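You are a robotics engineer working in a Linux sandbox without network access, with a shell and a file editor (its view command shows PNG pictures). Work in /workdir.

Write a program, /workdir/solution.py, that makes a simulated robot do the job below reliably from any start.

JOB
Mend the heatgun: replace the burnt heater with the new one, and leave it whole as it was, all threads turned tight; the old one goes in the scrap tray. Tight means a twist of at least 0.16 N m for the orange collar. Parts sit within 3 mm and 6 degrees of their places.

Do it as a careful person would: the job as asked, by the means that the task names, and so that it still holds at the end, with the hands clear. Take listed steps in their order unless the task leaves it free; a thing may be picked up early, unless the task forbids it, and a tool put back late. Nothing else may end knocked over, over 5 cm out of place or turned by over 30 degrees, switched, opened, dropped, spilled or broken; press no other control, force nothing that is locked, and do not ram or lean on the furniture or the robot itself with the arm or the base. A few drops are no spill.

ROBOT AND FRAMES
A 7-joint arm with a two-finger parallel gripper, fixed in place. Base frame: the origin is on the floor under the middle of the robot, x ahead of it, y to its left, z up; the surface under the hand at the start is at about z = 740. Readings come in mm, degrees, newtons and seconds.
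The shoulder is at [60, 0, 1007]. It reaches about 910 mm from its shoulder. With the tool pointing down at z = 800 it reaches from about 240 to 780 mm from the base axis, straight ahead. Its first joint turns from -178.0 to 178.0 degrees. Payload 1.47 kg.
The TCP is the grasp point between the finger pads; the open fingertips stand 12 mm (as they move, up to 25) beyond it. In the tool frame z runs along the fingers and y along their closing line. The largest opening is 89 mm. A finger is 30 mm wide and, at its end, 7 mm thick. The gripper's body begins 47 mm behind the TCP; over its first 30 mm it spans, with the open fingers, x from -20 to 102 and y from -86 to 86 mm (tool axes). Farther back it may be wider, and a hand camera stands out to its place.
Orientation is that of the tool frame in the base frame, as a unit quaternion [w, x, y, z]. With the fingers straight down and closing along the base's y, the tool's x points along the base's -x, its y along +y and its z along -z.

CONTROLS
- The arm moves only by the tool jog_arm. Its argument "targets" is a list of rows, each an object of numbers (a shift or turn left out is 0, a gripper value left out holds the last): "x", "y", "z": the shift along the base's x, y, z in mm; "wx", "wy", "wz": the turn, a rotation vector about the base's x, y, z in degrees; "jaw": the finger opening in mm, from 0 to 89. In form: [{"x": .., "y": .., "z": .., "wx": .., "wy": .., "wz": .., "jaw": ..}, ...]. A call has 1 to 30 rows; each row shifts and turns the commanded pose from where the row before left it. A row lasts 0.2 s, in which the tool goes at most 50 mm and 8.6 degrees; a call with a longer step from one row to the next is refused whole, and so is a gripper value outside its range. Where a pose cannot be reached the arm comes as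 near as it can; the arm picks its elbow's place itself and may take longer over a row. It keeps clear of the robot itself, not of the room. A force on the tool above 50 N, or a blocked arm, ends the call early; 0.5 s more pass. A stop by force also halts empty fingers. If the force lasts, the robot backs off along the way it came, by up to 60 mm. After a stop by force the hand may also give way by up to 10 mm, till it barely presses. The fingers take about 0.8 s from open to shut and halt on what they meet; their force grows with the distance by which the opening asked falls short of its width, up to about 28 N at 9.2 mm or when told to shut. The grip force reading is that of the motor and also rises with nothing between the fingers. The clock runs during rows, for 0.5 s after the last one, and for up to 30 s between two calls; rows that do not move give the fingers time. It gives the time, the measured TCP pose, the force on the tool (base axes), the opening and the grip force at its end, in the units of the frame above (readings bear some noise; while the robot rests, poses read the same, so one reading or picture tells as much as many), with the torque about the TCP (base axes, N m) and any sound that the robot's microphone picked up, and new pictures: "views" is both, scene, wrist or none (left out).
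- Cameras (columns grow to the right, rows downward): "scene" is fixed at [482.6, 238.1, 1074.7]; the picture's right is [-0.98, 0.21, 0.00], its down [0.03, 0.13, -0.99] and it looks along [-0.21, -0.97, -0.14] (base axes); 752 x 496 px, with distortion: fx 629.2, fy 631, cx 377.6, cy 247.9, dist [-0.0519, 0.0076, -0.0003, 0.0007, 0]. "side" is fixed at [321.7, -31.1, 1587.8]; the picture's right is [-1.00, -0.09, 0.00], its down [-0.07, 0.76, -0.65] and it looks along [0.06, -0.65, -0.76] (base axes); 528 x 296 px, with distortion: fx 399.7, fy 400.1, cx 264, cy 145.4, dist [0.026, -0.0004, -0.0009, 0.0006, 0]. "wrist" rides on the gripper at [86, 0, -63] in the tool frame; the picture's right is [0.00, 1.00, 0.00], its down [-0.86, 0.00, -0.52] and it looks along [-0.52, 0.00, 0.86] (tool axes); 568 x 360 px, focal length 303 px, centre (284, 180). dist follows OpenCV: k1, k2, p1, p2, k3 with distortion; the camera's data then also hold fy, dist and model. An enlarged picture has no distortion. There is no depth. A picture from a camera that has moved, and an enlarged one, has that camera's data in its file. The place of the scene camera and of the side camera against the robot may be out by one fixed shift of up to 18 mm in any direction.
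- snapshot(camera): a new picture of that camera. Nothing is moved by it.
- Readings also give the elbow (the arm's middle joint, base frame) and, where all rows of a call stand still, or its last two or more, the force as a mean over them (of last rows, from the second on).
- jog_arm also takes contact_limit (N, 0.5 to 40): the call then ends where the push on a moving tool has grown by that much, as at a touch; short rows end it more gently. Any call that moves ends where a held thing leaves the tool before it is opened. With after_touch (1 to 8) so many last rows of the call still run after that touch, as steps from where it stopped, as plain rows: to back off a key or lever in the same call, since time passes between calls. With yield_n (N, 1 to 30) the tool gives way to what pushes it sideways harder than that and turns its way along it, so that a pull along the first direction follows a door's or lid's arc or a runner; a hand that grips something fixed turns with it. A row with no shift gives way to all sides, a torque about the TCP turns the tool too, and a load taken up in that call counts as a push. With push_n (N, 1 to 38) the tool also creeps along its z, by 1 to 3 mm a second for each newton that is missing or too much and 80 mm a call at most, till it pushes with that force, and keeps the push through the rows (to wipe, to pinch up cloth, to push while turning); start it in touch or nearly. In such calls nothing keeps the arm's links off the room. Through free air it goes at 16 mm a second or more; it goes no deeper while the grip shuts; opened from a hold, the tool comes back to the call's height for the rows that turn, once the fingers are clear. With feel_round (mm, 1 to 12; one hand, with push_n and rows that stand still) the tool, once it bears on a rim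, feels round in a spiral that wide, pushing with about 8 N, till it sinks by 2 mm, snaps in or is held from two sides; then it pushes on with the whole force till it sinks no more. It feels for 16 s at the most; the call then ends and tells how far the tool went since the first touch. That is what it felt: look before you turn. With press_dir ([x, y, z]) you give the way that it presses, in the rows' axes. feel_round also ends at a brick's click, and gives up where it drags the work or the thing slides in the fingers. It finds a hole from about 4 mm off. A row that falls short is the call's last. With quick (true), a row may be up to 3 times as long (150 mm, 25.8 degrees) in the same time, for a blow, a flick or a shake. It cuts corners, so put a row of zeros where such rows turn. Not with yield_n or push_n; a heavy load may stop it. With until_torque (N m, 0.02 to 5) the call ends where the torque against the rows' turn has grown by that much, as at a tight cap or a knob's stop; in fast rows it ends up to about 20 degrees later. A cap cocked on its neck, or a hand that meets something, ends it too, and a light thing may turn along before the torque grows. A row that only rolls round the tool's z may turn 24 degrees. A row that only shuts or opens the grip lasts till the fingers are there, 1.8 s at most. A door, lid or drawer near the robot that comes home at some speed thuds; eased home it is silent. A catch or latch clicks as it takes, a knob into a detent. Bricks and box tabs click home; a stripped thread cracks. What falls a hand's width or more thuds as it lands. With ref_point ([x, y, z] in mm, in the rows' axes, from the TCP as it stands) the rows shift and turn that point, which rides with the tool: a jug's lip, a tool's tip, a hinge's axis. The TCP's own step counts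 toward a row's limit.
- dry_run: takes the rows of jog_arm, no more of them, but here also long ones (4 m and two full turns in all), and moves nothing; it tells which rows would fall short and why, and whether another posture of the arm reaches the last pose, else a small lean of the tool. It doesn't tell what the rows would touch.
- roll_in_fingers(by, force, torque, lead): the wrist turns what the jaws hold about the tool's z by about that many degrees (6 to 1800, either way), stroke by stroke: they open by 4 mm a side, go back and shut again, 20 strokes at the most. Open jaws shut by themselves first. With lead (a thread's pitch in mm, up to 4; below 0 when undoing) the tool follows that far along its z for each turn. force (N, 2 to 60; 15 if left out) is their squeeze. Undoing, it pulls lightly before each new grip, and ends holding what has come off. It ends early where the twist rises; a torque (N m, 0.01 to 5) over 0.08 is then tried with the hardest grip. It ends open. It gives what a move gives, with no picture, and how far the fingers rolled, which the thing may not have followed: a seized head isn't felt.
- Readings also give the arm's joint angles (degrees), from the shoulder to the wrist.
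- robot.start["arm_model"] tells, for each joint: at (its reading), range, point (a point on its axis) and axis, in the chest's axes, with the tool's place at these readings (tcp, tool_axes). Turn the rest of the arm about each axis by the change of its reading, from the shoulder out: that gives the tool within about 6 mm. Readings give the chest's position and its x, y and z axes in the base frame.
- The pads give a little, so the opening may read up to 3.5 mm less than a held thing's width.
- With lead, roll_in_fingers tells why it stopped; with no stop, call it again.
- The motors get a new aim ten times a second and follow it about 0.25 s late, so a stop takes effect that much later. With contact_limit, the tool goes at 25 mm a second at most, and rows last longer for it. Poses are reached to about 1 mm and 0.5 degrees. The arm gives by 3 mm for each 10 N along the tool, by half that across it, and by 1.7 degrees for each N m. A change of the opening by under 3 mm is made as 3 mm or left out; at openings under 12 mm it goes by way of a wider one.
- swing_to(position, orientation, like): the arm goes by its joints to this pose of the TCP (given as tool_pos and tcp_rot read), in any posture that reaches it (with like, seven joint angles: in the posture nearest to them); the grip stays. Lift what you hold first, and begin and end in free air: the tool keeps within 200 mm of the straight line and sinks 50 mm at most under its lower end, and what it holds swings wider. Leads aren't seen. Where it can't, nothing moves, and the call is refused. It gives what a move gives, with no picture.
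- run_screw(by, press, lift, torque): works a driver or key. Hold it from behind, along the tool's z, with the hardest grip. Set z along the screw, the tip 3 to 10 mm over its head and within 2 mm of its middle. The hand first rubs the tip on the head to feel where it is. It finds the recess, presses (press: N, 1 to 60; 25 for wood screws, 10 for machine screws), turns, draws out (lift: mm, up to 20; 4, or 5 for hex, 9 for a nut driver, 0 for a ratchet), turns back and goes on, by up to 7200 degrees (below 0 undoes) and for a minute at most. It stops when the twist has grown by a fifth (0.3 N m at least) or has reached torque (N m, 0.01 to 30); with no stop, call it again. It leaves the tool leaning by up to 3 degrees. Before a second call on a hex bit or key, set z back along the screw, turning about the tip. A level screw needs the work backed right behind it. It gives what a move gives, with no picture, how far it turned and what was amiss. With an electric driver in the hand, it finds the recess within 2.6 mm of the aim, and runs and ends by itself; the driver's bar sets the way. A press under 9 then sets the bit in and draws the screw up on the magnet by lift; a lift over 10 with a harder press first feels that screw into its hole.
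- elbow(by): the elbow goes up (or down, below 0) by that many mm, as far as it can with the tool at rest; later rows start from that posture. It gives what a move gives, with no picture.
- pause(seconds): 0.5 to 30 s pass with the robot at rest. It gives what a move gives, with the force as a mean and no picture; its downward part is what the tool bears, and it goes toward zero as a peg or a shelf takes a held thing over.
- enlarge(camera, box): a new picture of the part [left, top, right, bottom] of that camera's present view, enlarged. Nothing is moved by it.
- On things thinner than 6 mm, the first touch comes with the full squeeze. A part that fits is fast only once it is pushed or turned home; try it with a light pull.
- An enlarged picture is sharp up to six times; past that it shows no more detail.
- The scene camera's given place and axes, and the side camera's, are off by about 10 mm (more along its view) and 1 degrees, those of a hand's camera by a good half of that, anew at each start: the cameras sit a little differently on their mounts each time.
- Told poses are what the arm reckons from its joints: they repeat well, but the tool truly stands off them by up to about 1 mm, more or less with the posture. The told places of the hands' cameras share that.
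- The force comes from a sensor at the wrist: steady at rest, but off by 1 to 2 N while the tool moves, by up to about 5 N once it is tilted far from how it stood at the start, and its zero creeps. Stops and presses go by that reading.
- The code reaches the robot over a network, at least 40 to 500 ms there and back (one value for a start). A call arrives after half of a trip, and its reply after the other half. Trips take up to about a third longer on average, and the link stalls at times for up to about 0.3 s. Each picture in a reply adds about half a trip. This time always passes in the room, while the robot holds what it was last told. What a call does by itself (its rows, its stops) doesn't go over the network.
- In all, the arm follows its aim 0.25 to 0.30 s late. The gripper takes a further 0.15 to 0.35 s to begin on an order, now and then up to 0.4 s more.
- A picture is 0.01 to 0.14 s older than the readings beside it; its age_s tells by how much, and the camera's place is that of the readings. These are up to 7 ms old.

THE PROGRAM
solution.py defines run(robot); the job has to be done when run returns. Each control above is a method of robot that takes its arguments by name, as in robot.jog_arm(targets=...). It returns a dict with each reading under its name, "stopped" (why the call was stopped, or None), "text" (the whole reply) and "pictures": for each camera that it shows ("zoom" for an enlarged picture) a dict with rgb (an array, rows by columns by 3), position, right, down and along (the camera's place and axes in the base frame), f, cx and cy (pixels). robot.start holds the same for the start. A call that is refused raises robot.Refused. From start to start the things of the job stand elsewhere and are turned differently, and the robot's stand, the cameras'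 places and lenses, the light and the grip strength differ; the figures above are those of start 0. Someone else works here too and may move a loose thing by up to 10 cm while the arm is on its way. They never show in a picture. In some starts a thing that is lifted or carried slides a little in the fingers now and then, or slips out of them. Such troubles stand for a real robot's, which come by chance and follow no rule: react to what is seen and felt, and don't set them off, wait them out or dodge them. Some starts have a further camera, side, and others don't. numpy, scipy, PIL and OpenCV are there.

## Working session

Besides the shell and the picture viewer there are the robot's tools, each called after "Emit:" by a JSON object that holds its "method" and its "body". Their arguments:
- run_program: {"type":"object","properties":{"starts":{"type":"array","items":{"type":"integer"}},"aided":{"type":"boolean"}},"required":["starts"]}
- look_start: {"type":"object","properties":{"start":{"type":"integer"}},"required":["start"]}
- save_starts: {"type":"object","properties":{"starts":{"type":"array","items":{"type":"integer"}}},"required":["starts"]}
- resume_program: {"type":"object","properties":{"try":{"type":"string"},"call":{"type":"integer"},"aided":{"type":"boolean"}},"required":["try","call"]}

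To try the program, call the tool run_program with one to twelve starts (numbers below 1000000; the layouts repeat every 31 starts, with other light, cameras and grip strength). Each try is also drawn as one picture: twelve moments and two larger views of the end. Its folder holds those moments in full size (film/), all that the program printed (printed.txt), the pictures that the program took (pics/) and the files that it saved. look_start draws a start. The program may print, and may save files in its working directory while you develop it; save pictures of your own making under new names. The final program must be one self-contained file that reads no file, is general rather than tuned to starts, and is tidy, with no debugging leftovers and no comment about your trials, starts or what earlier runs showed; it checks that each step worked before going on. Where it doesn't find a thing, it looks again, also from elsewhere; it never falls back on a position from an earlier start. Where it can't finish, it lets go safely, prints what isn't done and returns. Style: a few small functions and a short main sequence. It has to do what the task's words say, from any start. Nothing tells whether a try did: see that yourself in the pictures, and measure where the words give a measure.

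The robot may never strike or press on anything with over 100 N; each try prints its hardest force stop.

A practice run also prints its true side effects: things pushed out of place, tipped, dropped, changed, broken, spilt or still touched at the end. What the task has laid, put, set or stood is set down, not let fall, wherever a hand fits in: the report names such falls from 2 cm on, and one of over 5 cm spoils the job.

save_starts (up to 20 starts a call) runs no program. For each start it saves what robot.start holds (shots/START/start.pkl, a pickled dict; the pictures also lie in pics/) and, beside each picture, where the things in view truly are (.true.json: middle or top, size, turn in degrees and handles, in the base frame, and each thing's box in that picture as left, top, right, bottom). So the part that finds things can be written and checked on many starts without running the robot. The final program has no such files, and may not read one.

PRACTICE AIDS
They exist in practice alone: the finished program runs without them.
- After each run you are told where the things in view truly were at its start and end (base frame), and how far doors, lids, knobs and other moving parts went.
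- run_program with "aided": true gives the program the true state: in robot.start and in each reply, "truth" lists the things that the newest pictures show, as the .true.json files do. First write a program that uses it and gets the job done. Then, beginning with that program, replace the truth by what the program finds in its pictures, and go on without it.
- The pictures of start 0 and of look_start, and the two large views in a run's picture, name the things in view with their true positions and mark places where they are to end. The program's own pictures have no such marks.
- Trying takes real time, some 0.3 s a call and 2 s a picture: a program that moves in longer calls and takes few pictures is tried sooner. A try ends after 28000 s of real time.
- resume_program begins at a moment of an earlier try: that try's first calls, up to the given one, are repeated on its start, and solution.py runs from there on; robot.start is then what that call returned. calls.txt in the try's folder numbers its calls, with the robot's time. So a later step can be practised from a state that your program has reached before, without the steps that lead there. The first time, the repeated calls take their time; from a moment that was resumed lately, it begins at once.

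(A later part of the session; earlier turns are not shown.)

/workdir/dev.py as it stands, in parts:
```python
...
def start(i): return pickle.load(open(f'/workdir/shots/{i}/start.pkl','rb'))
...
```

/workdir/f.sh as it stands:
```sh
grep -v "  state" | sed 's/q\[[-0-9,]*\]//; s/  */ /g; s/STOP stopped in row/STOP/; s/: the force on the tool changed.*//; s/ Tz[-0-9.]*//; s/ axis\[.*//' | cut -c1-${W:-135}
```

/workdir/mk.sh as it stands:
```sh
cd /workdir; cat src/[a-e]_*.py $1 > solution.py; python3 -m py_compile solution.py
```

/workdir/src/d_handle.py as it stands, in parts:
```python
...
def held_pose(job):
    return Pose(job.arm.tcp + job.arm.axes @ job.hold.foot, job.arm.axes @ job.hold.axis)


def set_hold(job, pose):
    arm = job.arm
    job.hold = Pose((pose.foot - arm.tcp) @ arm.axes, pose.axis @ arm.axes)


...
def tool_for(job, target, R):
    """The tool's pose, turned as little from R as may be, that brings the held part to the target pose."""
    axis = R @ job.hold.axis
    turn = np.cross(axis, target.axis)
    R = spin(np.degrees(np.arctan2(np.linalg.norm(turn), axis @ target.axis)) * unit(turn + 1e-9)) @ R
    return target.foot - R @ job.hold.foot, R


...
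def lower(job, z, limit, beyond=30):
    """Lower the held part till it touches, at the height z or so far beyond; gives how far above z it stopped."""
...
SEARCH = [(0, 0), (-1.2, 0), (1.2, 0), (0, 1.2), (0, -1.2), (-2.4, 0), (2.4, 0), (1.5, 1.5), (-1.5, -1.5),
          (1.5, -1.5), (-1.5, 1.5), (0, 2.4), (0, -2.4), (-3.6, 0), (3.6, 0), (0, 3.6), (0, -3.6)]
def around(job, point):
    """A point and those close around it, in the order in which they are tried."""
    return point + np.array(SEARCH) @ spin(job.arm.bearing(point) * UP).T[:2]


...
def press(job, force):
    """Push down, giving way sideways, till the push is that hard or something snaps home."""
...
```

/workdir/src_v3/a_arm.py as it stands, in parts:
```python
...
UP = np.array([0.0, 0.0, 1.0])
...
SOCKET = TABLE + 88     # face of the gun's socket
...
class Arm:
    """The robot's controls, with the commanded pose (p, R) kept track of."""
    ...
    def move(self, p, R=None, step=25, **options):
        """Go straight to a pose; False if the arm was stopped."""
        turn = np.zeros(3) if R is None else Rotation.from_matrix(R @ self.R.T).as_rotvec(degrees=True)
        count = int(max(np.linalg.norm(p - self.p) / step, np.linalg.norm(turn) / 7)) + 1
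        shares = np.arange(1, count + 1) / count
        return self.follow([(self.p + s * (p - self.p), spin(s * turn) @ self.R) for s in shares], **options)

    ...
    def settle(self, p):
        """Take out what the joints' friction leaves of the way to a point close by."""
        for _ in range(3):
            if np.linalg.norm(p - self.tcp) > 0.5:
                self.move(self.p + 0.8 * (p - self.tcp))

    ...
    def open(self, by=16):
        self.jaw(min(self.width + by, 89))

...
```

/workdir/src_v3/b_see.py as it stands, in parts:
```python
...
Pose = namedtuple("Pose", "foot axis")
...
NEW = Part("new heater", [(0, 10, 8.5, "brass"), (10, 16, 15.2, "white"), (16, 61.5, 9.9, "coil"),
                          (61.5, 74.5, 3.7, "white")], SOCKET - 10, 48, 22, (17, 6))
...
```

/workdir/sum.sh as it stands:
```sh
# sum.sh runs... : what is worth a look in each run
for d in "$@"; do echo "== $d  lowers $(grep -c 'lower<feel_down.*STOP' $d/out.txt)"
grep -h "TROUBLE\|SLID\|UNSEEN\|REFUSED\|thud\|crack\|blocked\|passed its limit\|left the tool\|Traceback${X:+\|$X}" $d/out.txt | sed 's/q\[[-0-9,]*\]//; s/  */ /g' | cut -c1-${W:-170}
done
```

Emit:
{"method": "run_program", "body": {"starts": [4031,4034,4039]}}

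```text
start 4031: the program ran to its end; ended at 877 s after 473 calls; force stops 0; side effects: none; picture: runs/044_start4031/film.png
truly, at the start (base frame, mm): steel barrel middle [380.0, -578.0, 878.0], turned -135.0 degrees; heater middle [260.0, -794.0, 753.0], turned 26.0 degrees; orange collar middle [380.0, -578.0, 829.0], turned -135.0 degrees; gun scrap top [168.0, -625.0, 744.0], turned -144.0 degrees
truly, at the end (base frame, mm): steel barrel middle [381.0, -578.0, 878.0], turned -140.0 degrees; heater middle [381.0, -579.0, 856.0], turned 67.0 degrees; orange collar middle [380.0, -578.0, 829.0], turned -47.0 degrees; burnt heater middle [170.0, -612.0, 757.0], turned -167.0 degrees; gun scrap top [168.0, -625.0, 744.0], turned -144.0 degrees; scrap tray middle [168.0, -625.0, 755.0], turned -144.0 degrees; leaflet middle [601.0, -681.0, 873.0], turned -152.0 degrees
Trouble: the barrel with the collar does not come off.
The collar is tight: 0.86 N m.
The heatgun is mended.

start 4034: the program ran to its end; ended at 692 s after 439 calls; force stops 0; side effects: none; picture: runs/044_start4034/film.png
truly, at the start (base frame, mm): steel barrel middle [678.0, -140.0, 878.0], turned -90.0 degrees; heater middle [769.0, -403.0, 753.0], turned 46.0 degrees; orange collar middle [678.0, -140.0, 829.0], turned -90.0 degrees; gun scrap top [553.0, -368.0, 744.0], turned -104.0 degrees; scrap tray middle [553.0, -368.0, 755.0], turned -104.0 degrees
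truly, at the end (base frame, mm): steel barrel middle [678.0, -141.0, 878.0], turned -91.0 degrees; heater middle [678.0, -140.0, 856.0], turned 148.0 degrees; orange collar middle [678.0, -140.0, 829.0], turned 0.0 degrees; burnt heater middle [546.0, -361.0, 757.0], turned -126.0 degrees; gun scrap top [554.0, -369.0, 744.0], turned -104.0 degrees; scrap tray middle [554.0, -369.0, 755.0], turned -104.0 degrees; leaflet middle [946.0, -42.0, 873.0], turned -107.0 degrees
The collar is tight: 0.86 N m.
The heatgun is mended.

start 4039: the program ran to its end; ended at 779 s after 428 calls; force stops 0; side effects: none; picture: runs/044_start4039/film.png
truly, at the start (base frame, mm): steel barrel middle [190.0, 628.0, 878.0], turned 0.0 degrees; heater middle [308.0, 711.0, 753.0], turned -6.0 degrees; orange collar middle [190.0, 628.0, 829.0], turned 0.0 degrees; gun scrap top [423.0, 551.0, 744.0], turned 29.0 degrees
truly, at the end (base frame, mm): steel barrel middle [190.0, 629.0, 878.0], turned 2.0 degrees; heater middle [190.0, 628.0, 856.0], turned -124.0 degrees; orange collar middle [190.0, 628.0, 829.0], turned 90.0 degrees; burnt heater middle [421.0, 555.0, 757.0], turned -64.0 degrees; gun scrap top [423.0, 551.0, 744.0], turned 29.0 degrees; scrap tray middle [423.0, 551.0, 755.0], turned 29.0 degrees
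The collar is tight: 0.93 N m.
The heatgun is mended.
```

```bash
cd /workdir && sh sum.sh runs/044*; grep -B16 -A3 "does not come off" runs/044_start4031/out.txt | sh f.sh | cut -c1-150; for s in 4034 4039; do echo $s; awk '{printf "%s:%s%s ", $1, substr($4,1,2), sprintf("%.1f",$2-p); p=$2}' runs/043_start$s/calls.txt | sed 's/jo//g' | fold -w 4000 | head -3; echo; done; cat runs/043_start4034/printed.txt
```

```text
== runs/044_start4031  lowers 2
TROUBLE Trouble the barrel with the collar does not come off
== runs/044_start4034  lowers 2
 #265 swing_to REFUSED it found no way there; nothing moved
== runs/044_start4039  lowers 2
 #128 260s travel<outermost p[ 380.7 -578.7 963.4] F[-0.2 0.2 0.3] w70.4 
 fit013 #129 <genexpr> collar s0.51 foot[ 379.6 -578.2 819. ] moved[-0.7 0.3 0. ] turn0.0
 outermost ('barrel with the collar', array([0., 0., 0.]))
 #130 262s take_upright<take_off p[ 380.6 -578.6 963.1] F[-0.1 0.1 0.1] w56.4 
 #131 266s take_upright<take_off p[ 380.5 -578.3 888.1] F[ 0.1 -0.2 0.2] w56.0 
 #132 268s jaw<close_on p[ 380.4 -578.2 887.8] F[ 0. -0.2 0.1] w37.6 
 #133 269s lift_off<take_off p[ 380.4 -578.1 889.8] F[-0.2 -0.2 -0.7] w37.6 
 #134 270s lift_off<take_off p[ 380.3 -578.1 891.8] F[-0.1 -0.2 -0.8] w37.6 
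 #135 271s lift_off<take_off p[ 380.4 -578.2 893.8] F[-0.3 -0.2 -0.8] w37.2 
 #136 272s lift_off<take_off p[ 380.5 -578.5 896.4] F[-0.2 0. -1. ] w37.2 
 #137 273s lift_off<take_off p[ 380.5 -578.3 898. ] F[-0.1 -0.4 -1.2] w37.2 
 #138 274s lift_off<take_off p[ 380.7 -578.3 900.2] F[-0.1 -0.2 -1. ] w37.2 
 #139 275s lift_off<take_off p[ 380.6 -578.3 902. ] F[-0.2 0. -1. ] w37.2 
 #140 277s lift_off<take_off p[ 380.1 -578.3 918.2] F[ 0. -0.4 -1.1] w37.2 STOP 7
 #141 279s lower<lift_off p[ 380.6 -578.7 912. ] F[-0.2 0. 0.5] w37.2 STOP 4
 #142 281s jaw<open p[ 380.6 -578.7 912. ] F[-0.1 -0.2 0.1] w53.6 
TROUBLE Trouble the barrel with the collar does not come off
 #143 282s jaw<open p[ 380.7 -578.7 912. ] F[-0.1 -0.1 0. ] w69.6 
 #144 284s rise<free_hand p[ 380.1 -578.4 982.5] F[-0.1 -0.2 -0.4] w69.6 
 #145 286s rise<free_hand p[ 379.8 -578.4 1014.6] F[-0.5 -0.1 -0.1] w69.6 
4034
1:0.8 2:1.1 3:sw3.8 4:sn0.0 5:en0.1 6:2.3 7:en0.0 8:3.5 9:en0.0 10:1.7 11:en0.0 12:3.7 13:en0.1 14:3.6 15:en0.1 16:1.8 17:en0.0 18:3.5 19:en0.0 20:1.7 21:en0.0 22:sw1.8 23:0.8 24:sn0.0 25:sw1.3 26:0.8 27:sn0.0 28:sw2.5 29:1.5 30:sn0.0 31:en0.1 32:sw1.9 33:1.2 34:en0.0 35:1.5 36:0.8 37:sw2.8 38:1.5 39:4.6 40:1.8 41:2.2 42:1.0 43:1.0 44:2.9 45:1.6 46:3.1 47:2.3 48:0.9 49:1.0 50:3.1 51:1.5 52:3.0 53:1.8 54:0.9 55:1.0 56:3.0 57:1.5 58:3.0 59:1.7 60:1.0 61:1.0 62:3.0 63:1.7 64:3.4 65:1.8 66:0.9 67:1.0 68:3.0 69:1.5 70:3.0 71:2.3 72:1.0 73:0.9 74:3.0 75:1.6 76:2.9 77:2.1 78:1.0 79:0.9 80:3.0 81:1.6 82:2.9 83:2.1 84:1.0 85:1.0 86:2.9 87:1.6 88:2.9 89:1.8 90:1.0 91:0.9 92:3.0 93:1.6 94:2.9 95:1.8 96:1.0 97:0.9 98:3.0 99:1.6 100:3.1 101:1.8 102:0.9 103:1.0 104:2.9 105:1.6 106:3.1 107:2.3 108:1.0 109:1.0 110:3.0 111:1.7 112:3.2 113:1.7 114:1.0 115:0.9 116:3.1 117:1.7 118:3.0 119:2.1 120:1.0 121:0.9 122:1.8 123:1.9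 124:2.0 125:1.5 126:1.2 127:sw2.8 128:1.2 129:en0.0 130:1.5 131:3.7 132:0.8 133:0.8 134:0.9 135:2.3 136:0.9 137:0.8 138:0.7 139:0.8 140:0.8 141:0.7 142:0.8 143:3.6 144:1.3 145:0.8 146:2.5 147:1.3 148:en0.1 149:1.6 150:2.0 151:2.1 152:1.7 153:1.6 154:1.9 155:2.2 156:1.1 157:en0.1 158:1.3 159:4.2 160:0.7 161:0.8 162:0.8 163:1.9 164:0.8 165:0.8 166:0.7 167:0.8 168:0.8 169:0.7 170:0.8 171:3.4 172:1.4 173:0.8 174:3.7 175:1.7 176:en0.1 177:1.6 178:2.2 179:2.1 180:2.3 181:1.6 182:2.0 183:2.7 184:1.2 185:en0.0 186:1.4 187:en0.0 188:1.9 189:4.8 190:0.7 191:0.8 192:1.8 193:0.7 194:0.8 195:0.8 196:0.7 197:0.9 198:0.7 199:1.0 200:1.0 201:0.7 202:0.8 203:0.8 204:0.7 205:0.8 206:0.8 207:0.7 208:4.0 209:1.2 210:0.7 211:sw2.3 212:1.5 213:sn0.0 214:sw2.1 215:1.6 216:1.5 217:sn0.1 218:2.4 219:2.2 220:2.0 221:1.5 222:2.2 223:sw2.0 224:0.8 225:sn0.0 226:sw1.0 227:0.7 228:sn0.1 229:en0.0 230:sw2.7 231:2.0 232:en0.0 233:1.8 234:0.8 235:sw1.7 236:0.8 237:sn0.0 238:en0.1 239:sw2.1 240:2.4 241:en0.0 242:1.0 243:4.1 244:2.1 245:1.9 246:2.3 247:sw2.7 248:1.8 249:1.5 250:2.0 251:2.0 252:1.6 253:1.6 254:2.1 255:sw3.0 256:0.8 257:sn0.0 258:en0.1 259:sw2.3 260:2.2 261:en0.0 262:1.8 263:4.1 264:1.6 265:1.6 266:2.1 267:sw2.2 268:2.0 269:1.1 270:en0.1 271:1.6 272:en0.0 273:0.8 274:0.8 275:1.8 276:0.8 277:0.7 278:0.8 279:0.8 280:0.8 281:0.7 282:0.8 283:1.1 284:1.7 285:1.5 286:1.4 287:sw2.8 288:1.1 289:en0.1 290:1.8 291:4.4 292:1.6 293:0.7 294:0.8 295:0.8 296:0.7 297:0.8 298:0.8 299:0.7 300:0.8 301:0.8 302:0.7 303:0.8 304:0.8 305:1.7 306:1.0 307:1.0 308:1.0 309:1.5 310:0.8 311:0.8 312:0.7 313:1.6 314:1.4 315:en0.0 316:1.9 317:0.7 318:sw2.5 319:1.5 320:sn0.1 321:en0.1 322:sw1.2 323:1.9 324:en0.1 325:1.5 326:3.1 327:1.0 328:0.7 329:0.8 330:1.7 331:1.6 332:2.0 333:2.9 334:0.7 335:en0.1 336:1.6 337:2.2 338:1.7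 339:1.6 340:2.6 341:1.7 342:1.4 343:en0.0 344:1.6 345:0.7 346:sw2.5 347:1.5 348:sn0.1 349:en0.1 350:sw1.6 351:1.7 352:en0.1 353:1.3 354:4.2 355:1.7 356:1.6 357:1.8 358:2.1 359:0.8 360:en0.0 361:1.7 362:2.1 363:1.6 364:1.8 365:1.1 366:2.1 367:1.2 368:en0.0 369:1.5 370:0.7 371:sw2.8 372:1.6 373:4.6 374:1.7 375:1.8 376:3.0 377:1.5 378:3.1 379:2.0 380:3.0 381:2.6 382:3.0 383:2.0 384:2.9 385:2.5 386:3.1 387:1.9 388:3.0 389:1.6 390:2.9 391:2.0 392:3.0 393:1.7 394:3.2 395:1.9 396:3.1 397:1.8 398:2.9 399:1.8 400:3.1 401:2.4 402:3.1 403:1.8 404:3.1 405:1.6 406:3.2 407:2.1 408:3.0 409:1.5 410:3.7 411:1.8 412:3.0 413:2.3 414:3.0 415:2.3 416:2.9 417:2.0 418:3.1 419:1.8 420:2.9 421:1.6 422:3.0 423:1.7 424:1.4 425:1.6 426:1.1 427:1.8 428:0.8 429:0.7 430:0.8 431:0.8 432:0.7 433:0.8 434:0.7 435:1.6 436:2.9 437:0.8 438:2.0 439:en0.0 440:1.7 441:1.1 
4039
1:0.9 2:1.8 3:sw3.0 4:sn0.2 5:en0.4 6:2.1 7:en0.2 8:3.8 9:en0.2 10:2.0 11:en0.2 12:3.9 13:en0.3 14:4.0 15:en0.2 16:1.9 17:en0.2 18:3.8 19:en0.3 20:1.8 21:en0.3 22:sw2.0 23:1.0 24:sn0.2 25:sw1.6 26:1.0 27:sn0.2 28:sw2.0 29:0.9 30:sn0.2 31:en0.4 32:sw2.5 33:1.3 34:en0.2 35:1.8 36:1.0 37:sw3.0 38:1.8 39:4.7 40:2.0 41:2.0 42:1.2 43:1.1 44:3.2 45:1.8 46:3.2 47:1.9 48:1.2 49:1.2 50:4.0 51:2.5 52:3.2 53:2.0 54:1.2 55:1.1 56:3.2 57:1.7 58:3.2 59:2.0 60:1.2 61:1.1 62:3.2 63:1.8 64:3.3 65:2.0 66:1.2 67:1.1 68:3.2 69:1.7 70:3.2 71:2.0 72:1.2 73:1.1 74:3.2 75:1.8 76:3.1 77:2.6 78:1.1 79:1.2 80:3.3 81:1.8 82:3.2 83:2.3 84:1.1 85:1.2 86:3.2 87:1.8 88:3.1 89:2.0 90:1.2 91:1.2 92:3.2 93:1.9 94:3.2 95:2.0 96:1.1 97:1.2 98:3.2 99:2.0 100:3.1 101:2.0 102:1.2 103:1.2 104:3.1 105:2.0 106:3.3 107:1.9 108:1.2 109:1.2 110:3.2 111:1.9 112:3.2 113:2.0 114:1.1 115:1.2 116:1.8 117:2.2 118:2.2 119:1.8 120:1.4 121:sw3.0 122:1.4 123:en0.2 124:1.5 125:4.0 126:2.0 127:0.9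 128:1.0 129:1.0 130:0.9 131:1.0 132:1.0 133:1.0 134:3.8 135:1.4 136:1.0 137:2.6 138:1.5 139:en0.2 140:1.9 141:2.4 142:2.3 143:2.2 144:1.8 145:2.1 146:2.6 147:1.4 148:en0.2 149:1.6 150:4.4 151:0.9 152:1.8 153:1.0 154:1.0 155:1.0 156:0.9 157:1.0 158:1.0 159:1.0 160:3.5 161:1.7 162:0.9 163:2.9 164:1.8 165:en0.2 166:1.9 167:2.4 168:2.3 169:2.0 170:1.8 171:2.3 172:2.8 173:1.4 174:en0.2 175:1.6 176:en0.2 177:2.1 178:5.0 179:2.0 180:1.0 181:0.9 182:1.0 183:1.0 184:1.7 185:1.8 186:1.2 187:1.2 188:1.0 189:0.9 190:1.0 191:1.0 192:0.9 193:1.0 194:1.0 195:4.2 196:1.3 197:1.0 198:sw2.5 199:1.7 200:sn0.3 201:sw3.2 202:1.8 203:1.8 204:sn0.2 205:2.9 206:2.4 207:2.0 208:1.7 209:2.4 210:sw3.1 211:0.9 212:sn0.2 213:sw1.3 214:1.0 215:sn0.2 216:en0.3 217:sw2.3 218:1.3 219:en0.2 220:2.2 221:1.0 222:sw1.7 223:0.9 224:sn0.3 225:en0.3 226:sw2.8 227:2.5 228:en0.3 229:1.2 230:4.4 231:2.3 232:2.1 233:2.3 234:sw2.7 235:2.0 236:1.7 237:2.4 238:2.4 239:1.7 240:1.8 241:2.4 242:sw2.9 243:1.0 244:sn0.2 245:en0.3 246:sw2.5 247:2.4 248:en0.3 249:2.0 250:4.3 251:2.0 252:1.8 253:2.4 254:sw3.8 255:1.3 256:en0.3 257:1.9 258:en0.2 259:1.1 260:2.0 261:0.9 262:1.0 263:1.0 264:0.9 265:1.0 266:1.4 267:1.7 268:1.8 269:1.6 270:sw3.0 271:1.9 272:en0.2 273:2.6 274:1.5 275:1.0 276:1.4 277:en0.2 278:2.1 279:1.0 280:sw1.8 281:1.0 282:sn0.2 283:en0.3 284:en0.8 285:en0.7 286:sw2.9 287:2.6 288:en0.2 289:1.9 290:4.5 291:2.0 292:2.0 293:2.4 294:sw4.1 295:2.0 296:1.8 297:2.4 298:2.1 299:1.8 300:1.8 301:2.3 302:sw4.0 303:1.0 304:sn0.2 305:en0.3 306:sw2.5 307:2.4 308:en0.2 309:1.9 310:4.3 311:2.0 312:1.8 313:2.4 314:sw4.7 315:1.4 316:en0.2 317:1.9 318:en0.3 319:1.1 320:0.9 321:1.0 322:2.0 323:1.0 324:1.0 325:1.0 326:0.9 327:1.0 328:1.0 329:0.9 330:1.1 331:1.4 332:1.7 333:1.8 334:1.6 335:sw3.0 336:1.3 337:en0.2 338:2.2 339:4.6 340:2.0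 341:1.0 342:0.9 343:1.0 344:1.0 345:1.0 346:0.9 347:1.0 348:1.0 349:0.9 350:1.6 351:1.2 352:1.1 353:1.6 354:1.0 355:1.0 356:1.7 357:1.6 358:en0.2 359:2.2 360:1.0 361:sw2.5 362:1.7 363:sn0.2 364:en0.4 365:sw2.1 366:2.4 367:en0.2 368:1.8 369:3.3 370:2.0 371:1.8 372:2.3 373:2.8 374:1.0 375:en0.2 376:1.9 377:2.4 378:2.0 379:0.9 380:1.0 381:1.0 382:1.7 383:2.8 384:2.0 385:1.5 386:en0.2 387:1.8 388:1.0 389:sw1.8 390:1.0 391:sn0.2 392:en0.3 393:sw1.9 394:1.9 395:en0.3 396:1.9 397:4.4 398:0.9 399:1.0 400:2.5 401:1.8 402:2.1 403:2.6 404:1.0 405:en0.2 406:1.9 407:1.0 408:1.0 409:0.9 410:2.6 411:1.0 412:1.0 413:0.9 414:1.0 415:1.4 416:0.9 417:1.0 418:1.0 419:1.3 420:1.1 421:en0.2 422:1.1 423:1.0 424:1.0 425:1.3 426:1.0 427:1.0 428:0.9 429:1.3 430:1.0 431:1.0 432:1.0 433:0.9 434:1.4 435:0.9 436:1.0 437:1.0 438:0.9 439:1.2 440:2.0 441:1.0 442:0.9 443:1.0 444:2.0 445:2.6 446:2.0 447:1.5 448:en0.3 449:1.7 450:1.0 451:sw3.0 452:1.7 453:4.8 454:2.2 455:2.3 456:3.2 457:2.0 458:3.1 459:2.6 460:3.1 461:1.8 462:3.2 463:2.5 464:3.2 465:1.7 466:3.2 467:2.5 468:3.2 469:2.2 470:3.1 471:2.6 472:3.2 473:1.7 474:3.2 475:2.5 476:3.2 477:2.0 478:3.1 479:2.4 480:3.1 481:1.8 482:3.2 483:2.5 484:3.2 485:3.0 486:3.2 487:2.5 488:3.3 489:2.4 490:3.3 491:2.
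6 492:3.1 493:2.9 494:3.2 495:2.6 496:3.2 497:2.5 498:3.4 499:2.3 500:3.3 501:2.0 502:2.5 503:2.5 504:1.0 505:1.0 506:1.8 507:1.2 508:2.2 509:en0.2 510:1.9 511:1.4 
The collar is tight: 0.79 N m.
The heatgun is mended.
```

View /workdir/runs/043_start4039/film.png

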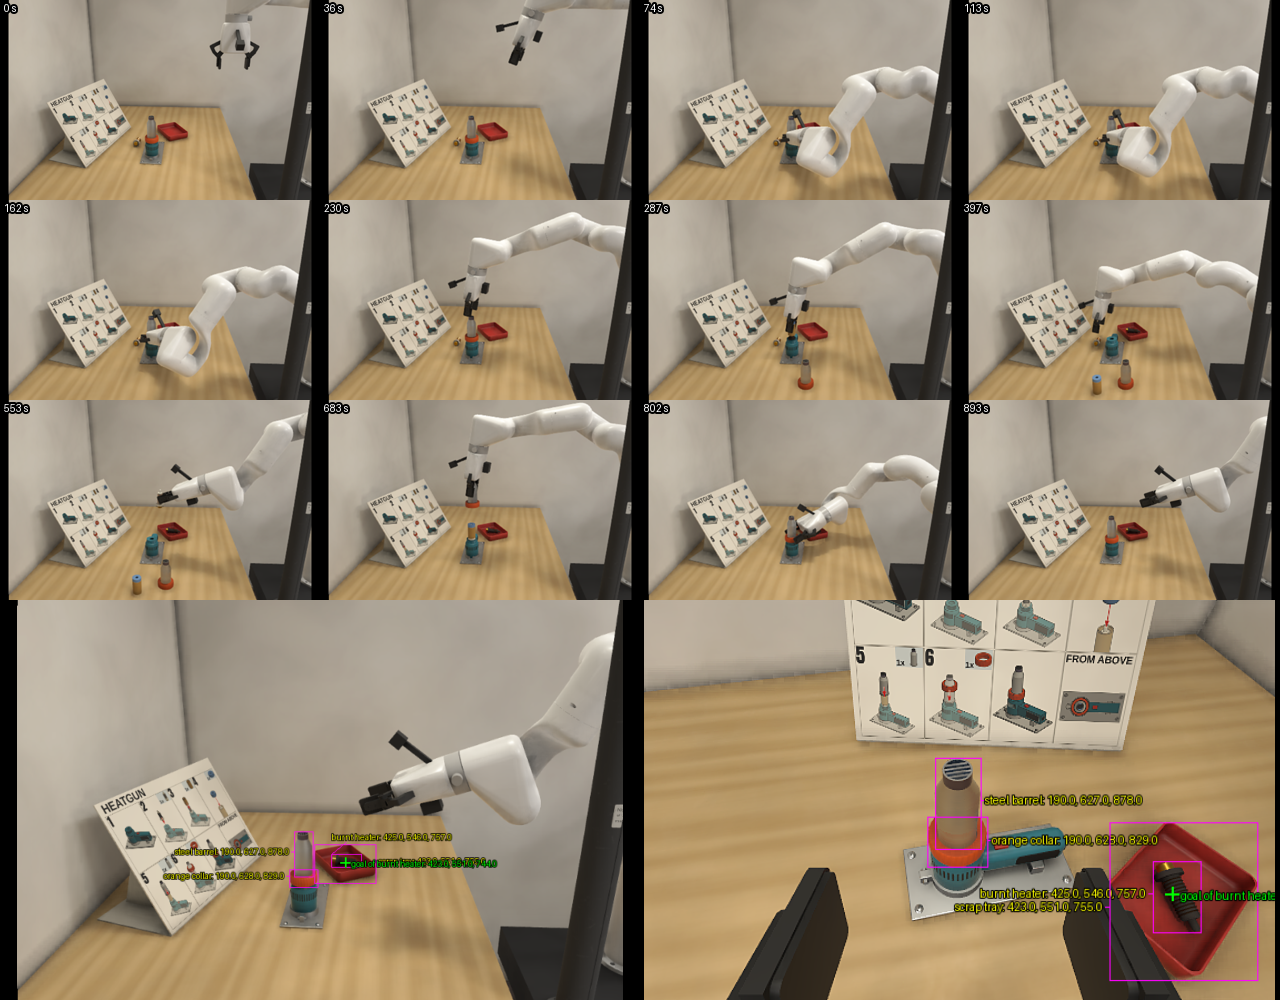

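```bash
cd /workdir && cat t26.py; cat > solution.py <<'EOF'
import numpy as np, cv2
def run(robot):
    s=robot.start
    print({k:s.get(k) for k in ('time_s','tool_pos','wrist_force','ft_torque','grip_width','stopped','heard')})
    for cam in ('wrist','scene'):
        r=robot.snapshot(camera=cam)
        print([(t['name'],t.get('centre'),t.get('tilt')) for t in r.get('truth',[]) if t['name'] in ('heater','orange collar','steel barrel')])
EOF
```

```text
import re,glob,numpy as np,sys
for d in sorted(sum([glob.glob(a) for a in sys.argv[1:]],[])):
    L=open(d+'/out.txt').read().split('\n'); o=[]; z0=None
    for l in L:
        m=re.search(r"choose 7 \('[0-9.]*', array\(\[(.*?)\]\), 'head \S+ lean 68",l)
        if m: p0=np.array(m[1].split(','),float); b=np.arctan2(p0[1],p0[0]-60); u=np.array([np.cos(b),np.sin(b)]); w=np.array([-u[1],u[0]])
        m=re.search(r'(lower|press)<plug_in p\[(.*?)\] F\[(.*?)\]',l)
        if m:
            p=np.array(m[2].split(),float)-p0; F=np.array(m[3].split(),float)
            o.append((m[1],p[:2]@u,p[:2]@w,p[2],F[:2]@u,F[:2]@w,F[2]))
    if o:
        k=[i for i,x in enumerate(o) if x[0]=='lower'][-1]
        print(d[5:].replace('start',''),'touch z%.1f'%o[k][3],'end r%.1f t%.1f z%.1f'%o[-1][1:4],'F r%.1f t%.1f z%.1f'%o[-2][4:])
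```

Emit:
{"method": "resume_program", "body": {"try": "043_start4039", "call": 260, "aided": true}}

```text
start 4039: the program ran to its end; ended at 458 s after 2 calls; force stops 0; side effects: gun heater is still touched; picture: runs/045_start4039/film.png
truly, at the start (base frame, mm): steel barrel middle [190.0, 628.0, 878.0], turned 0.0 degrees; heater middle [308.0, 711.0, 753.0], turned -6.0 degrees; orange collar middle [190.0, 628.0, 829.0], turned 0.0 degrees; gun scrap top [423.0, 551.0, 744.0], turned 29.0 degrees
truly, at the end (base frame, mm): brown sleeve middle [-48.0, 652.0, 765.0], turned 21.0 degrees; blue spacer middle [-48.0, 652.0, 795.0], turned 21.0 degrees; steel barrel middle [-1.0, 556.0, 790.0], turned 18.0 degrees; heater middle [189.0, 625.0, 866.0], turned -102.0 degrees; orange collar middle [-1.0, 556.0, 749.0], turned 18.0 degrees; gun scrap top [423.0, 551.0, 744.0], turned 29.0 degrees; scrap tray middle [423.0, 551.0, 755.0], turned 29.0 degrees; leaflet middle [306.0, 925.0, 873.0], turned -15.0 degrees
{'time_s': 457.7, 'tool_pos': [185.6, 608.6, 871.7], 'wrist_force': [-0.6, 0.0, -0.4], 'ft_torque': [0.02, -0.04, -0.08], 'grip_width': 22.1, 'stopped': None, 'heard': None}
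[('steel barrel', [-1.0, 556.0, 790.0], 0), ('heater', [189.0, 625.0, 866.0], 3), ('orange collar', [-1.0, 556.0, 749.0], 0)]
[('steel barrel', [-1.0, 556.0, 790.0], 0), ('heater', [189.0, 625.0, 866.0], 3), ('orange collar', [-1.0, 556.0, 749.0], 0)]
```

Emit:
{"method": "resume_program", "body": {"try": "043_start4039", "call": 266, "aided": true}}

```text
start 4039: the program ran to its end; ended at 465 s after 2 calls; force stops 0; side effects: gun heater is still touched; picture: runs/046_start4039/film.png
truly, at the start (base frame, mm): steel barrel middle [190.0, 628.0, 878.0], turned 0.0 degrees; heater middle [308.0, 711.0, 753.0], turned -6.0 degrees; orange collar middle [190.0, 628.0, 829.0], turned 0.0 degrees; gun scrap top [423.0, 551.0, 744.0], turned 29.0 degrees
truly, at the end (base frame, mm): brown sleeve middle [-48.0, 652.0, 765.0], turned 21.0 degrees; blue spacer middle [-48.0, 652.0, 795.0], turned 21.0 degrees; steel barrel middle [-1.0, 556.0, 790.0], turned 18.0 degrees; heater middle [189.0, 624.0, 865.0], turned -102.0 degrees; orange collar middle [-1.0, 556.0, 749.0], turned 18.0 degrees; burnt heater middle [425.0, 546.0, 757.0], turned -3.0 degrees; gun scrap top [423.0, 551.0, 744.0], turned 29.0 degrees; scrap tray middle [423.0, 551.0, 755.0], turned 29.0 degrees; leaflet middle [306.0, 925.0, 873.0], turned -15.0 degrees
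{'time_s': 463.9, 'tool_pos': [185.7, 608.3, 870.9], 'wrist_force': [-0.5, 0.2, 0.9], 'ft_torque': [0.05, -0.03, -0.08], 'grip_width': 22.1, 'stopped': None, 'heard': None}
[('steel barrel', [-1.0, 556.0, 790.0], 0), ('heater', [189.0, 624.0, 865.0], 3), ('orange collar', [-1.0, 556.0, 749.0], 0)]
[('steel barrel', [-1.0, 556.0, 790.0], 0), ('heater', [189.0, 624.0, 865.0], 3), ('orange collar', [-1.0, 556.0, 749.0], 0)]
```

Emit:
{"method": "resume_program", "body": {"try": "043_start4039", "call": 267, "aided": true}}

```text
start 4039: the program ran to its end; ended at 466 s after 2 calls; force stops 0; side effects: none; picture: runs/047_start4039/film.png
truly, at the start (base frame, mm): steel barrel middle [190.0, 628.0, 878.0], turned 0.0 degrees; heater middle [308.0, 711.0, 753.0], turned -6.0 degrees; orange collar middle [190.0, 628.0, 829.0], turned 0.0 degrees; gun scrap top [423.0, 551.0, 744.0], turned 29.0 degrees
truly, at the end (base frame, mm): brown sleeve middle [-48.0, 652.0, 765.0], turned 21.0 degrees; blue spacer middle [-48.0, 652.0, 795.0], turned 21.0 degrees; steel barrel middle [-1.0, 556.0, 790.0], turned 18.0 degrees; heater middle [214.0, 747.0, 753.0], turned 134.0 degrees; orange collar middle [-1.0, 556.0, 749.0], turned 18.0 degrees; burnt heater middle [425.0, 546.0, 757.0], turned -3.0 degrees; gun scrap top [423.0, 551.0, 744.0], turned 29.0 degrees; scrap tray middle [423.0, 551.0, 755.0], turned 29.0 degrees; leaflet middle [306.0, 925.0, 873.0], turned -15.0 degrees
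{'time_s': 465.6, 'tool_pos': [185.7, 608.3, 870.9], 'wrist_force': [-0.8, 0.0, -0.1], 'ft_torque': [0.02, -0.05, -0.11], 'grip_width': 37.6, 'stopped': None, 'heard': None}
[('steel barrel', [-1.0, 556.0, 790.0], 0), ('heater', [214.0, 747.0, 753.0], 96), ('orange collar', [-1.0, 556.0, 749.0], 0)]
[('steel barrel', [-1.0, 556.0, 790.0], 0), ('heater', [214.0, 747.0, 753.0], 96), ('orange collar', [-1.0, 556.0, 749.0], 0)]
```

```bash
cd /workdir && cat > ex/p4.py <<'EOF'

def run(robot):
    np.set_printoptions(precision=1,suppress=True,linewidth=200)
    class R:
        def __init__(s,r): s.r=r; s.start=dict(r.start); s.start['stopped']=None; s.start.setdefault('arm_model',dict(point=[[0,0,0],[60,0,0]])); s.Refused=r.Refused
        def __getattr__(s,n): return getattr(s.r,n)
    class J: pass
    job=J(); arm=job.arm=Arm(R(robot)); job.gun=np.array([190,628,SOCKET]); set_hold(job,Pose(job.gun+6*UP,UP)); job.held=NEW
    for off,mouth in zip(SEARCH,around(job,job.gun)):
        arm.settle(tool_for(job, Pose(mouth + 6 * UP, UP), arm.R)[0])
        touch=lower(job,SOCKET,2,5); press(job,12); end=held_pose(job).foot[2]-SOCKET
        t=[t for t in robot.snapshot(camera='wrist')['truth'] if t['name']=='heater'][0]
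        print(off,'touch %.1f end %.1f sunk %.1f'%(touch,end,touch-end),np.array(t['centre'])-[190,628,865],t['tilt'],arm.tcp)
        arm.move(arm.p + (6-min(end+2,0)) * UP)
EOF
sh mk.sh ex/p4.py
```

```text
(no output)
```

Emit:
{"method": "resume_program", "body": {"try": "043_start4039", "call": 259, "aided": true}}

```text
start 4039: the program ran to its end; ended at 663 s after 198 calls; force stops 0; side effects: gun heater is still touched; picture: runs/048_start4039/film.png
truly, at the start (base frame, mm): steel barrel middle [190.0, 628.0, 878.0], turned 0.0 degrees; heater middle [308.0, 711.0, 753.0], turned -6.0 degrees; orange collar middle [190.0, 628.0, 829.0], turned 0.0 degrees; gun scrap top [423.0, 551.0, 744.0], turned 29.0 degrees
truly, at the end (base frame, mm): brown sleeve middle [-48.0, 652.0, 765.0], turned 21.0 degrees; blue spacer middle [-48.0, 652.0, 795.0], turned 21.0 degrees; steel barrel middle [-1.0, 556.0, 790.0], turned 18.0 degrees; heater middle [192.0, 623.0, 875.0], turned -102.0 degrees; orange collar middle [-1.0, 556.0, 749.0], turned 18.0 degrees; burnt heater middle [425.0, 546.0, 757.0], turned -3.0 degrees; gun scrap top [423.0, 551.0, 744.0], turned 29.0 degrees; scrap tray middle [423.0, 551.0, 755.0], turned 29.0 degrees; leaflet middle [306.0, 925.0, 873.0], turned -15.0 degrees
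(0, 0) touch -4.3 end -5.5 sunk 1.2 [-1. -4.  0.] 3 [185.7 607.5 870.8]
(-1.2, 0) touch -4.4 end -5.5 sunk 1.1 [-1. -5.  0.] 3 [185.6 606.9 870.8]
(1.2, 0) touch -4.3 end -5.5 sunk 1.2 [-1. -3.  0.] 3 [185.8 609.  870.8]
(0, 1.2) touch -3.8 end -5.5 sunk 1.7 [-2. -4.  0.] 3 [184.9 607.7 870.8]
(0, -1.2) touch -4.4 end -5.4 sunk 1.0 [ 0. -5.  0.] 3 [186.2 607.2 870.9]
(-2.4, 0) touch -4.8 end -5.6 sunk 0.8 [-1. -7.  1.] 3 [185.8 605.5 870.7]
(2.4, 0) touch -4.9 end -10.9 sunk 6.0 [ 0.  1. -5.] 2 [187.1 613.2 865.3]
(1.5, 1.5) touch -4.8 end -5.6 sunk 0.8 [-2. -2.  0.] 2 [184.4 609.7 870.7]
(-1.5, -1.5) touch -4.4 end -5.6 sunk 1.2 [ 0. -6.  1.] 2 [186.7 606.2 870.7]
(1.5, -1.5) touch -4.1 end -5.7 sunk 1.6 [ 1. -3.  0.] 2 [187.5 608.7 870.6]
(-1.5, 1.5) touch -4.7 end -5.7 sunk 1.0 [-2. -5.  0.] 2 [184.9 606.6 870.6]
(0, 2.4) touch -4.6 end -5.4 sunk 0.8 [-3. -4.  1.] 2 [183.9 608.2 870.9]
(0, -2.4) touch -4.2 end -5.4 sunk 1.2 [ 1. -4.  1.] 2 [188.2 607.4 870.9]
(-3.6, 0) touch -4.4 end -5.7 sunk 1.3 [-2. -8.  1.] 3 [185.  604.1 870.6]
(3.6, 0) touch -4.5 end -11.0 sunk 6.5 [ 0.  1. -5.] 2 [187.  613.3 865.2]
(0, 3.6) touch -4.9 end -5.4 sunk 0.5 [-4. -4.  1.] 2 [182.9 608.1 870.9]
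(0, -3.6) touch -4.0 end -5.6 sunk 1.6 [ 2. -5.  1.] 2 [189.1 607.1 870.7]
```

```bash
cd /workdir && cat > solution.py <<'EOF'
def run(robot):
    s=robot.start
    print({k:s.get(k) for k in s if k not in ('pictures','text','arm_model','truth','chest axes','chest position','elbow','tcp_rot')})
    print(s.get('text','')[:300])
EOF
grep -h -B3 -A2 "50 N\|passed its limit" runs/0[34]*/out.txt | sh f.sh | cut -c1-200 | head -40
```

```text
(no output)
```

Emit:
{"method": "resume_program", "body": {"try": "043_start4034", "call": 410}}

```text
start 4034: the program ran to its end; ended at 643 s after 0 calls; force stops 0; side effects: none; picture: runs/049_start4034/film.png
truly, at the start (base frame, mm): steel barrel middle [678.0, -140.0, 878.0], turned -90.0 degrees; heater middle [769.0, -403.0, 753.0], turned 46.0 degrees; orange collar middle [678.0, -140.0, 829.0], turned -90.0 degrees; gun scrap top [553.0, -368.0, 744.0], turned -104.0 degrees; scrap tray middle [553.0, -368.0, 755.0], turned -104.0 degrees
truly, at the end (base frame, mm): steel barrel middle [677.0, -141.0, 878.0], turned -91.0 degrees; heater middle [678.0, -140.0, 856.0], turned 145.0 degrees; orange collar middle [678.0, -140.0, 830.0], turned -99.0 degrees; burnt heater middle [547.0, -369.0, 757.0], turned -116.0 degrees; gun scrap top [554.0, -369.0, 744.0], turned -104.0 degrees; scrap tray middle [554.0, -369.0, 755.0], turned -104.0 degrees; leaflet middle [946.0, -42.0, 873.0], turned -107.0 degrees
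{'stopped': None, 'time_s': 643.5, 'tool_pos': [671.6, -144.7, 841.3], 'wrist_force': [0.5, -0.1, 1.8], 'ft_torque': [-0.15, 0.23, 0.07], 'grip_width': 73.6, 'finger_force': 0.0, 'joint angles': [-41.3, 57.6, 6.0, 89.3, -89.1, -56.8, 36.2], "joints allow a turn about the tool's z of": [140.0, -210.0]}
time_s: 643.5
tool_pos: [671.6, -144.7, 841.3]
tcp_rot: [-0.156, 0.797, 0.229, 0.536]
wrist_force: [0.5, -0.1, 1.8]
ft_torque: [-0.15, 0.23, 0.07]
grip_width: 73.6
finger_force: 0.0
joint angles: [-41.3, 57.6, 6.0, 89.3, -89.1, -56.8, 36.2]
elbow: [270.1, -178.1, 1120.0]
joints allow a turn about th
```

Emit:
{"method": "resume_program", "body": {"try": "043_start4034", "call": 424}}

```text
start 4034: the program ran to its end; ended at 677 s after 0 calls; force stops 0; side effects: gun collar is still touched; picture: runs/050_start4034/film.png
truly, at the start (base frame, mm): steel barrel middle [678.0, -140.0, 878.0], turned -90.0 degrees; heater middle [769.0, -403.0, 753.0], turned 46.0 degrees; orange collar middle [678.0, -140.0, 829.0], turned -90.0 degrees; gun scrap top [553.0, -368.0, 744.0], turned -104.0 degrees; scrap tray middle [553.0, -368.0, 755.0], turned -104.0 degrees
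truly, at the end (base frame, mm): blue spacer middle [678.0, -140.0, 890.0], turned -90.0 degrees; steel barrel middle [677.0, -141.0, 878.0], turned -91.0 degrees; orange collar middle [678.0, -140.0, 829.0], turned 1.0 degrees; burnt heater middle [547.0, -369.0, 757.0], turned -116.0 degrees; gun scrap top [554.0, -369.0, 744.0], turned -104.0 degrees; scrap tray middle [554.0, -369.0, 755.0], turned -104.0 degrees; leaflet middle [946.0, -42.0, 873.0], turned -107.0 degrees
{'stopped': 'stopped in row 3: the torque grew by the amount asked; the commanded pose is now the measured one', 'time_s': 676.6, 'tool_pos': [673.7, -141.9, 841.4], 'wrist_force': [2.4, -0.5, 1.4], 'ft_torque': [0.17, 0.17, -0.07], 'grip_width': 57.6, 'finger_force': 22.7, 'joint angles': [-49.9, 54.9, 17.8, 100.9, -81.4, -47.1, 23.8], "joints allow a turn about the tool's z of": [150.0, -210.0], 'stopped in row 3': 'the torque grew by the amount asked; the commanded pose is now the measured one'}
time_s: 676.6
tool_pos: [673.7, -141.9, 841.4]
tcp_rot: [-0.126, 0.807, 0.183, 0.548]
wrist_force: [2.4, -0.5, 1.4]
ft_torque: [0.17, 0.17, -0.07]
grip_width: 57.6
finger_force: 22.7
joint angles: [-49.9, 54.9, 17.8, 100.9, -81.4, -47.1, 23.8]
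elbow: [245.1, -195.1, 1135.0]
joints allow a turn about
```

Emit:
{"method": "resume_program", "body": {"try": "043_start4034", "call": 434}}

```text
start 4034: the program ran to its end; ended at 687 s after 0 calls; force stops 0; side effects: gun collar is still touched; picture: runs/051_start4034/film.png
truly, at the start (base frame, mm): steel barrel middle [678.0, -140.0, 878.0], turned -90.0 degrees; heater middle [769.0, -403.0, 753.0], turned 46.0 degrees; orange collar middle [678.0, -140.0, 829.0], turned -90.0 degrees; gun scrap top [553.0, -368.0, 744.0], turned -104.0 degrees; scrap tray middle [553.0, -368.0, 755.0], turned -104.0 degrees
truly, at the end (base frame, mm): steel barrel middle [677.0, -141.0, 878.0], turned -91.0 degrees; orange collar middle [678.0, -140.0, 829.0], turned -5.0 degrees; burnt heater middle [547.0, -369.0, 757.0], turned -116.0 degrees; gun scrap top [554.0, -369.0, 744.0], turned -104.0 degrees; scrap tray middle [554.0, -369.0, 755.0], turned -104.0 degrees; leaflet middle [946.0, -42.0, 873.0], turned -107.0 degrees
{'stopped': None, 'time_s': 687.0, 'tool_pos': [670.2, -141.4, 841.6], 'wrist_force': [1.7, -3.0, 1.7], 'ft_torque': [0.27, 0.16, 0.39], 'grip_width': 57.2, 'finger_force': 27.6, 'joint angles': [-44.2, 46.6, 17.2, 120.9, -44.3, -49.2, 0.9], "joints allow a turn about the tool's z of": [320.0, -280.0]}
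time_s: 687.0
tool_pos: [670.2, -141.4, 841.6]
tcp_rot: [-0.052, 0.827, 0.072, 0.555]
wrist_force: [1.7, -3.0, 1.7]
ft_torque: [0.27, 0.16, 0.39]
grip_width: 57.2
finger_force: 27.6
joint angles: [-44.2, 46.6, 17.2, 120.9, -44.3, -49.2, 0.9]
elbow: [248.1, -161.1, 1172.0]
joints allow a turn about t
```

```bash
cd /workdir && for d in runs/044_start4034 runs/037_start3101; do grep "stroke<twist\|stroke<tighten\|grip_collar" $d/out.txt | tail -14 | sh f.sh | cut -c1-130; done; python3 - <<'EOF'
import re,glob,numpy as np,collections
mx=collections.defaultdict(list)
for d in glob.glob('/workdir/runs/03[047]*')+glob.glob('/workdir/runs/04[24]*'):
    m_=collections.defaultdict(float)
    for l in open(d+'/out.txt'):
        m=re.search(r's (\S+) p\[.*?\] F\[(.*?)\]',l)
        if m: m_[m[1]]=max(m_[m[1]],np.linalg.norm(np.array(m[2].split(),float)))
    for k,v in m_.items(): mx[k].append(v)
for k,v in mx.items():
    if max(v)>12: print(k,np.round(np.percentile(v,[50,90,100]),1))
EOF
```

```text
 #416 648s stroke<tighten_collar p[ 673.8 -133.5 841.6] F[0.5 1.2 3.8] w57.2 
 #418 652s stroke<tighten_collar p[ 671.4 -144.9 841.7] F[ 0.5 -0.6 1.2] w73.6 
 #419 655s jaw<grip_collar p[ 671.1 -144.1 841.8] F[-0.2 1.8 1.5] w57.2 
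 #420 658s stroke<tighten_collar p[ 673.7 -133.6 841.6] F[0.3 1.3 2.9] w57.2 
 #422 662s stroke<tighten_collar p[ 671.5 -144.9 841.7] F[ 0.1 -0.8 1.5] w73.6 
 #423 664s jaw<grip_collar p[ 671.2 -144.1 841.5] F[-0.2 1.6 1.8] w57.2 
 #424 667s stroke<tighten_collar p[ 674. -133.7 841.4] F[0.3 1. 3.2] w57.2 
 #426 672s stroke<tighten_collar p[ 671.3 -144.3 842.4] F[ 0.4 -0.1 1.4] w73.6 
 #427 674s jaw<grip_collar p[ 671. -144.2 841.9] F[-0.1 1.9 1.5] w57.2 
 #428 677s stroke<tighten_collar p[ 674.5 -134.8 841.7] F[ 0.8 -0.3 1.2] w56.8 STOP 12: the torque grew by the amount asked; the c
 #430 681s stroke<twist p[ 670.5 -141.1 841.5] F[-0.5 -0.7 1.6] w74.4 
 #431 683s jaw<grip_collar p[ 670.2 -140.1 841.7] F[0. 1.7 1.5] w57.6 
 #432 684s stroke<twist p[ 670.1 -140.1 841.7] F[0.9 1.4 1.3] w57.6 
 #433 684s stroke<twist p[ 670. -140.1 841.7] F[0.4 0.3 1.4] w57.6 
 #408 648s stroke<tighten_collar p[ 382.9 -571.5 840.5] F[ 0.8 -0.8 2.5] w56.7 
 #410 652s stroke<tighten_collar p[ 373.7 -576.3 841.1] F[ 0.2 -1.1 0.3] w74.5 
 #411 655s jaw<grip_collar p[ 373.6 -576.3 841.4] F[ 0.5 -0.7 0.3] w56.7 
 #412 658s stroke<tighten_collar p[ 382.5 -571.1 841.2] F[ 0. -0.9 3.3] w56.7 
 #414 662s stroke<tighten_collar p[ 373.8 -576.4 841.6] F[ 0.7 -0.6 0.9] w73.5 
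 #415 665s jaw<grip_collar p[ 373.8 -576.4 841.1] F[ 0.3 -0.5 0.6] w56.7 
 #416 668s stroke<tighten_collar p[ 382.6 -571.2 840.7] F[ 0.4 -1.2 2.5] w56.7 
 #418 672s stroke<tighten_collar p[ 373.8 -576.7 841. ] F[ 0.4 -0.8 0.8] w73.5 
 #419 674s jaw<grip_collar p[ 373.4 -576.2 841.4] F[ 0.2 -0.5 0.5] w56.7 
 #420 678s stroke<tighten_collar p[ 382.6 -571.6 841.1] F[0.2 0. 2.4] w56.7 
 #422 682s stroke<twist p[ 377.3 -572.7 841.9] F[ 0.1 -0.4 0.4] w73.5 
 #423 684s jaw<grip_collar p[ 375.9 -573.2 842. ] F[-2.3 1. 2.5] w57.7 
 #424 685s stroke<twist p[ 375.9 -573.1 842. ] F[-2.9 -1.3 2. ] w57.7 
 #425 686s stroke<twist p[ 376.1 -573.2 842. ] F[-3.5 -0.9 2.5] w57.7 
holds_fast<unscrew_collar [10.  11.7 15.3]
pull_old_heater<scrap_old_heater [16.9 20.  20.5]
press<plug_in [13.1 14.5 16. ]
press<fit_new_heater [22.4 27.3 28.1]
holds_fast<fit_new_heater [ 9.4 11.3 12.9]
```

Emit:
{"method": "resume_program", "body": {"try": "043_start4034", "call": 435}}

```text
start 4034: the program ran to its end; ended at 688 s after 0 calls; force stops 0; side effects: gun collar is still touched; picture: runs/052_start4034/film.png
truly, at the start (base frame, mm): steel barrel middle [678.0, -140.0, 878.0], turned -90.0 degrees; heater middle [769.0, -403.0, 753.0], turned 46.0 degrees; orange collar middle [678.0, -140.0, 829.0], turned -90.0 degrees; gun scrap top [553.0, -368.0, 744.0], turned -104.0 degrees; scrap tray middle [553.0, -368.0, 755.0], turned -104.0 degrees
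truly, at the end (base frame, mm): steel barrel middle [677.0, -141.0, 878.0], turned -91.0 degrees; orange collar middle [678.0, -140.0, 829.0], turned -5.0 degrees; burnt heater middle [547.0, -369.0, 757.0], turned -116.0 degrees; gun scrap top [554.0, -369.0, 744.0], turned -104.0 degrees; scrap tray middle [554.0, -369.0, 755.0], turned -104.0 degrees; leaflet middle [946.0, -42.0, 873.0], turned -107.0 degrees
{'stopped': None, 'time_s': 687.7, 'tool_pos': [670.5, -141.2, 841.5], 'wrist_force': [2.0, -2.6, 1.7], 'ft_torque': [0.02, 0.15, 0.46], 'grip_width': 57.2, 'finger_force': 27.2, 'joint angles': [-43.4, 46.4, 17.0, 121.5, -42.1, -49.7, 0.0], "joints allow a turn about the tool's z of": [320.0, -280.0]}
time_s: 687.7
tool_pos: [670.5, -141.2, 841.5]
tcp_rot: [-0.047, 0.828, 0.066, 0.555]
wrist_force: [2.0, -2.6, 1.7]
ft_torque: [0.02, 0.15, 0.46]
grip_width: 57.2
finger_force: 27.2
joint angles: [-43.4, 46.4, 17.0, 121.5, -42.1, -49.7, 0.0]
elbow: [250.1, -158.1, 1173.0]
joints allow a turn about t
```

Emit:
{"method": "resume_program", "body": {"try": "043_start4034", "call": 436}}

```text
start 4034: the program ran to its end; ended at 689 s after 0 calls; force stops 0; side effects: none; picture: runs/053_start4034/film.png
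truly, at the start (base frame, mm): steel barrel middle [678.0, -140.0, 878.0], turned -90.0 degrees; heater middle [769.0, -403.0, 753.0], turned 46.0 degrees; orange collar middle [678.0, -140.0, 829.0], turned -90.0 degrees; gun scrap top [553.0, -368.0, 744.0], turned -104.0 degrees; scrap tray middle [553.0, -368.0, 755.0], turned -104.0 degrees
truly, at the end (base frame, mm): steel barrel middle [677.0, -141.0, 878.0], turned -91.0 degrees; orange collar middle [678.0, -140.0, 829.0], turned -5.0 degrees; burnt heater middle [547.0, -369.0, 757.0], turned -116.0 degrees; gun scrap top [554.0, -369.0, 744.0], turned -104.0 degrees; scrap tray middle [554.0, -369.0, 755.0], turned -104.0 degrees; leaflet middle [946.0, -42.0, 873.0], turned -107.0 degrees
{'stopped': None, 'time_s': 689.3, 'tool_pos': [670.1, -141.3, 841.7], 'wrist_force': [0.4, -0.8, 1.3], 'mean force': [0.64, -1.18, 1.45], 'ft_torque': [0.02, 0.18, 0.12], 'grip_width': 73.2, 'finger_force': 0.0, 'joint angles': [-43.0, 46.1, 16.9, 121.9, -41.1, -49.9, -0.4], "joints allow a turn about the tool's z of": [320.0, -280.0]}
time_s: 689.3
tool_pos: [670.1, -141.3, 841.7]
tcp_rot: [-0.044, 0.828, 0.062, 0.555]
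wrist_force: [0.4, -0.8, 1.3]
mean force: [0.64, -1.18, 1.45]
ft_torque: [0.02, 0.18, 0.12]
grip_width: 73.2
finger_force: 0.0
joint angles: [-43.0, 46.1, 16.9, 121.9, -41.1, -49.9, -0.4]
elbow: [249.9, -156.9, 117
```

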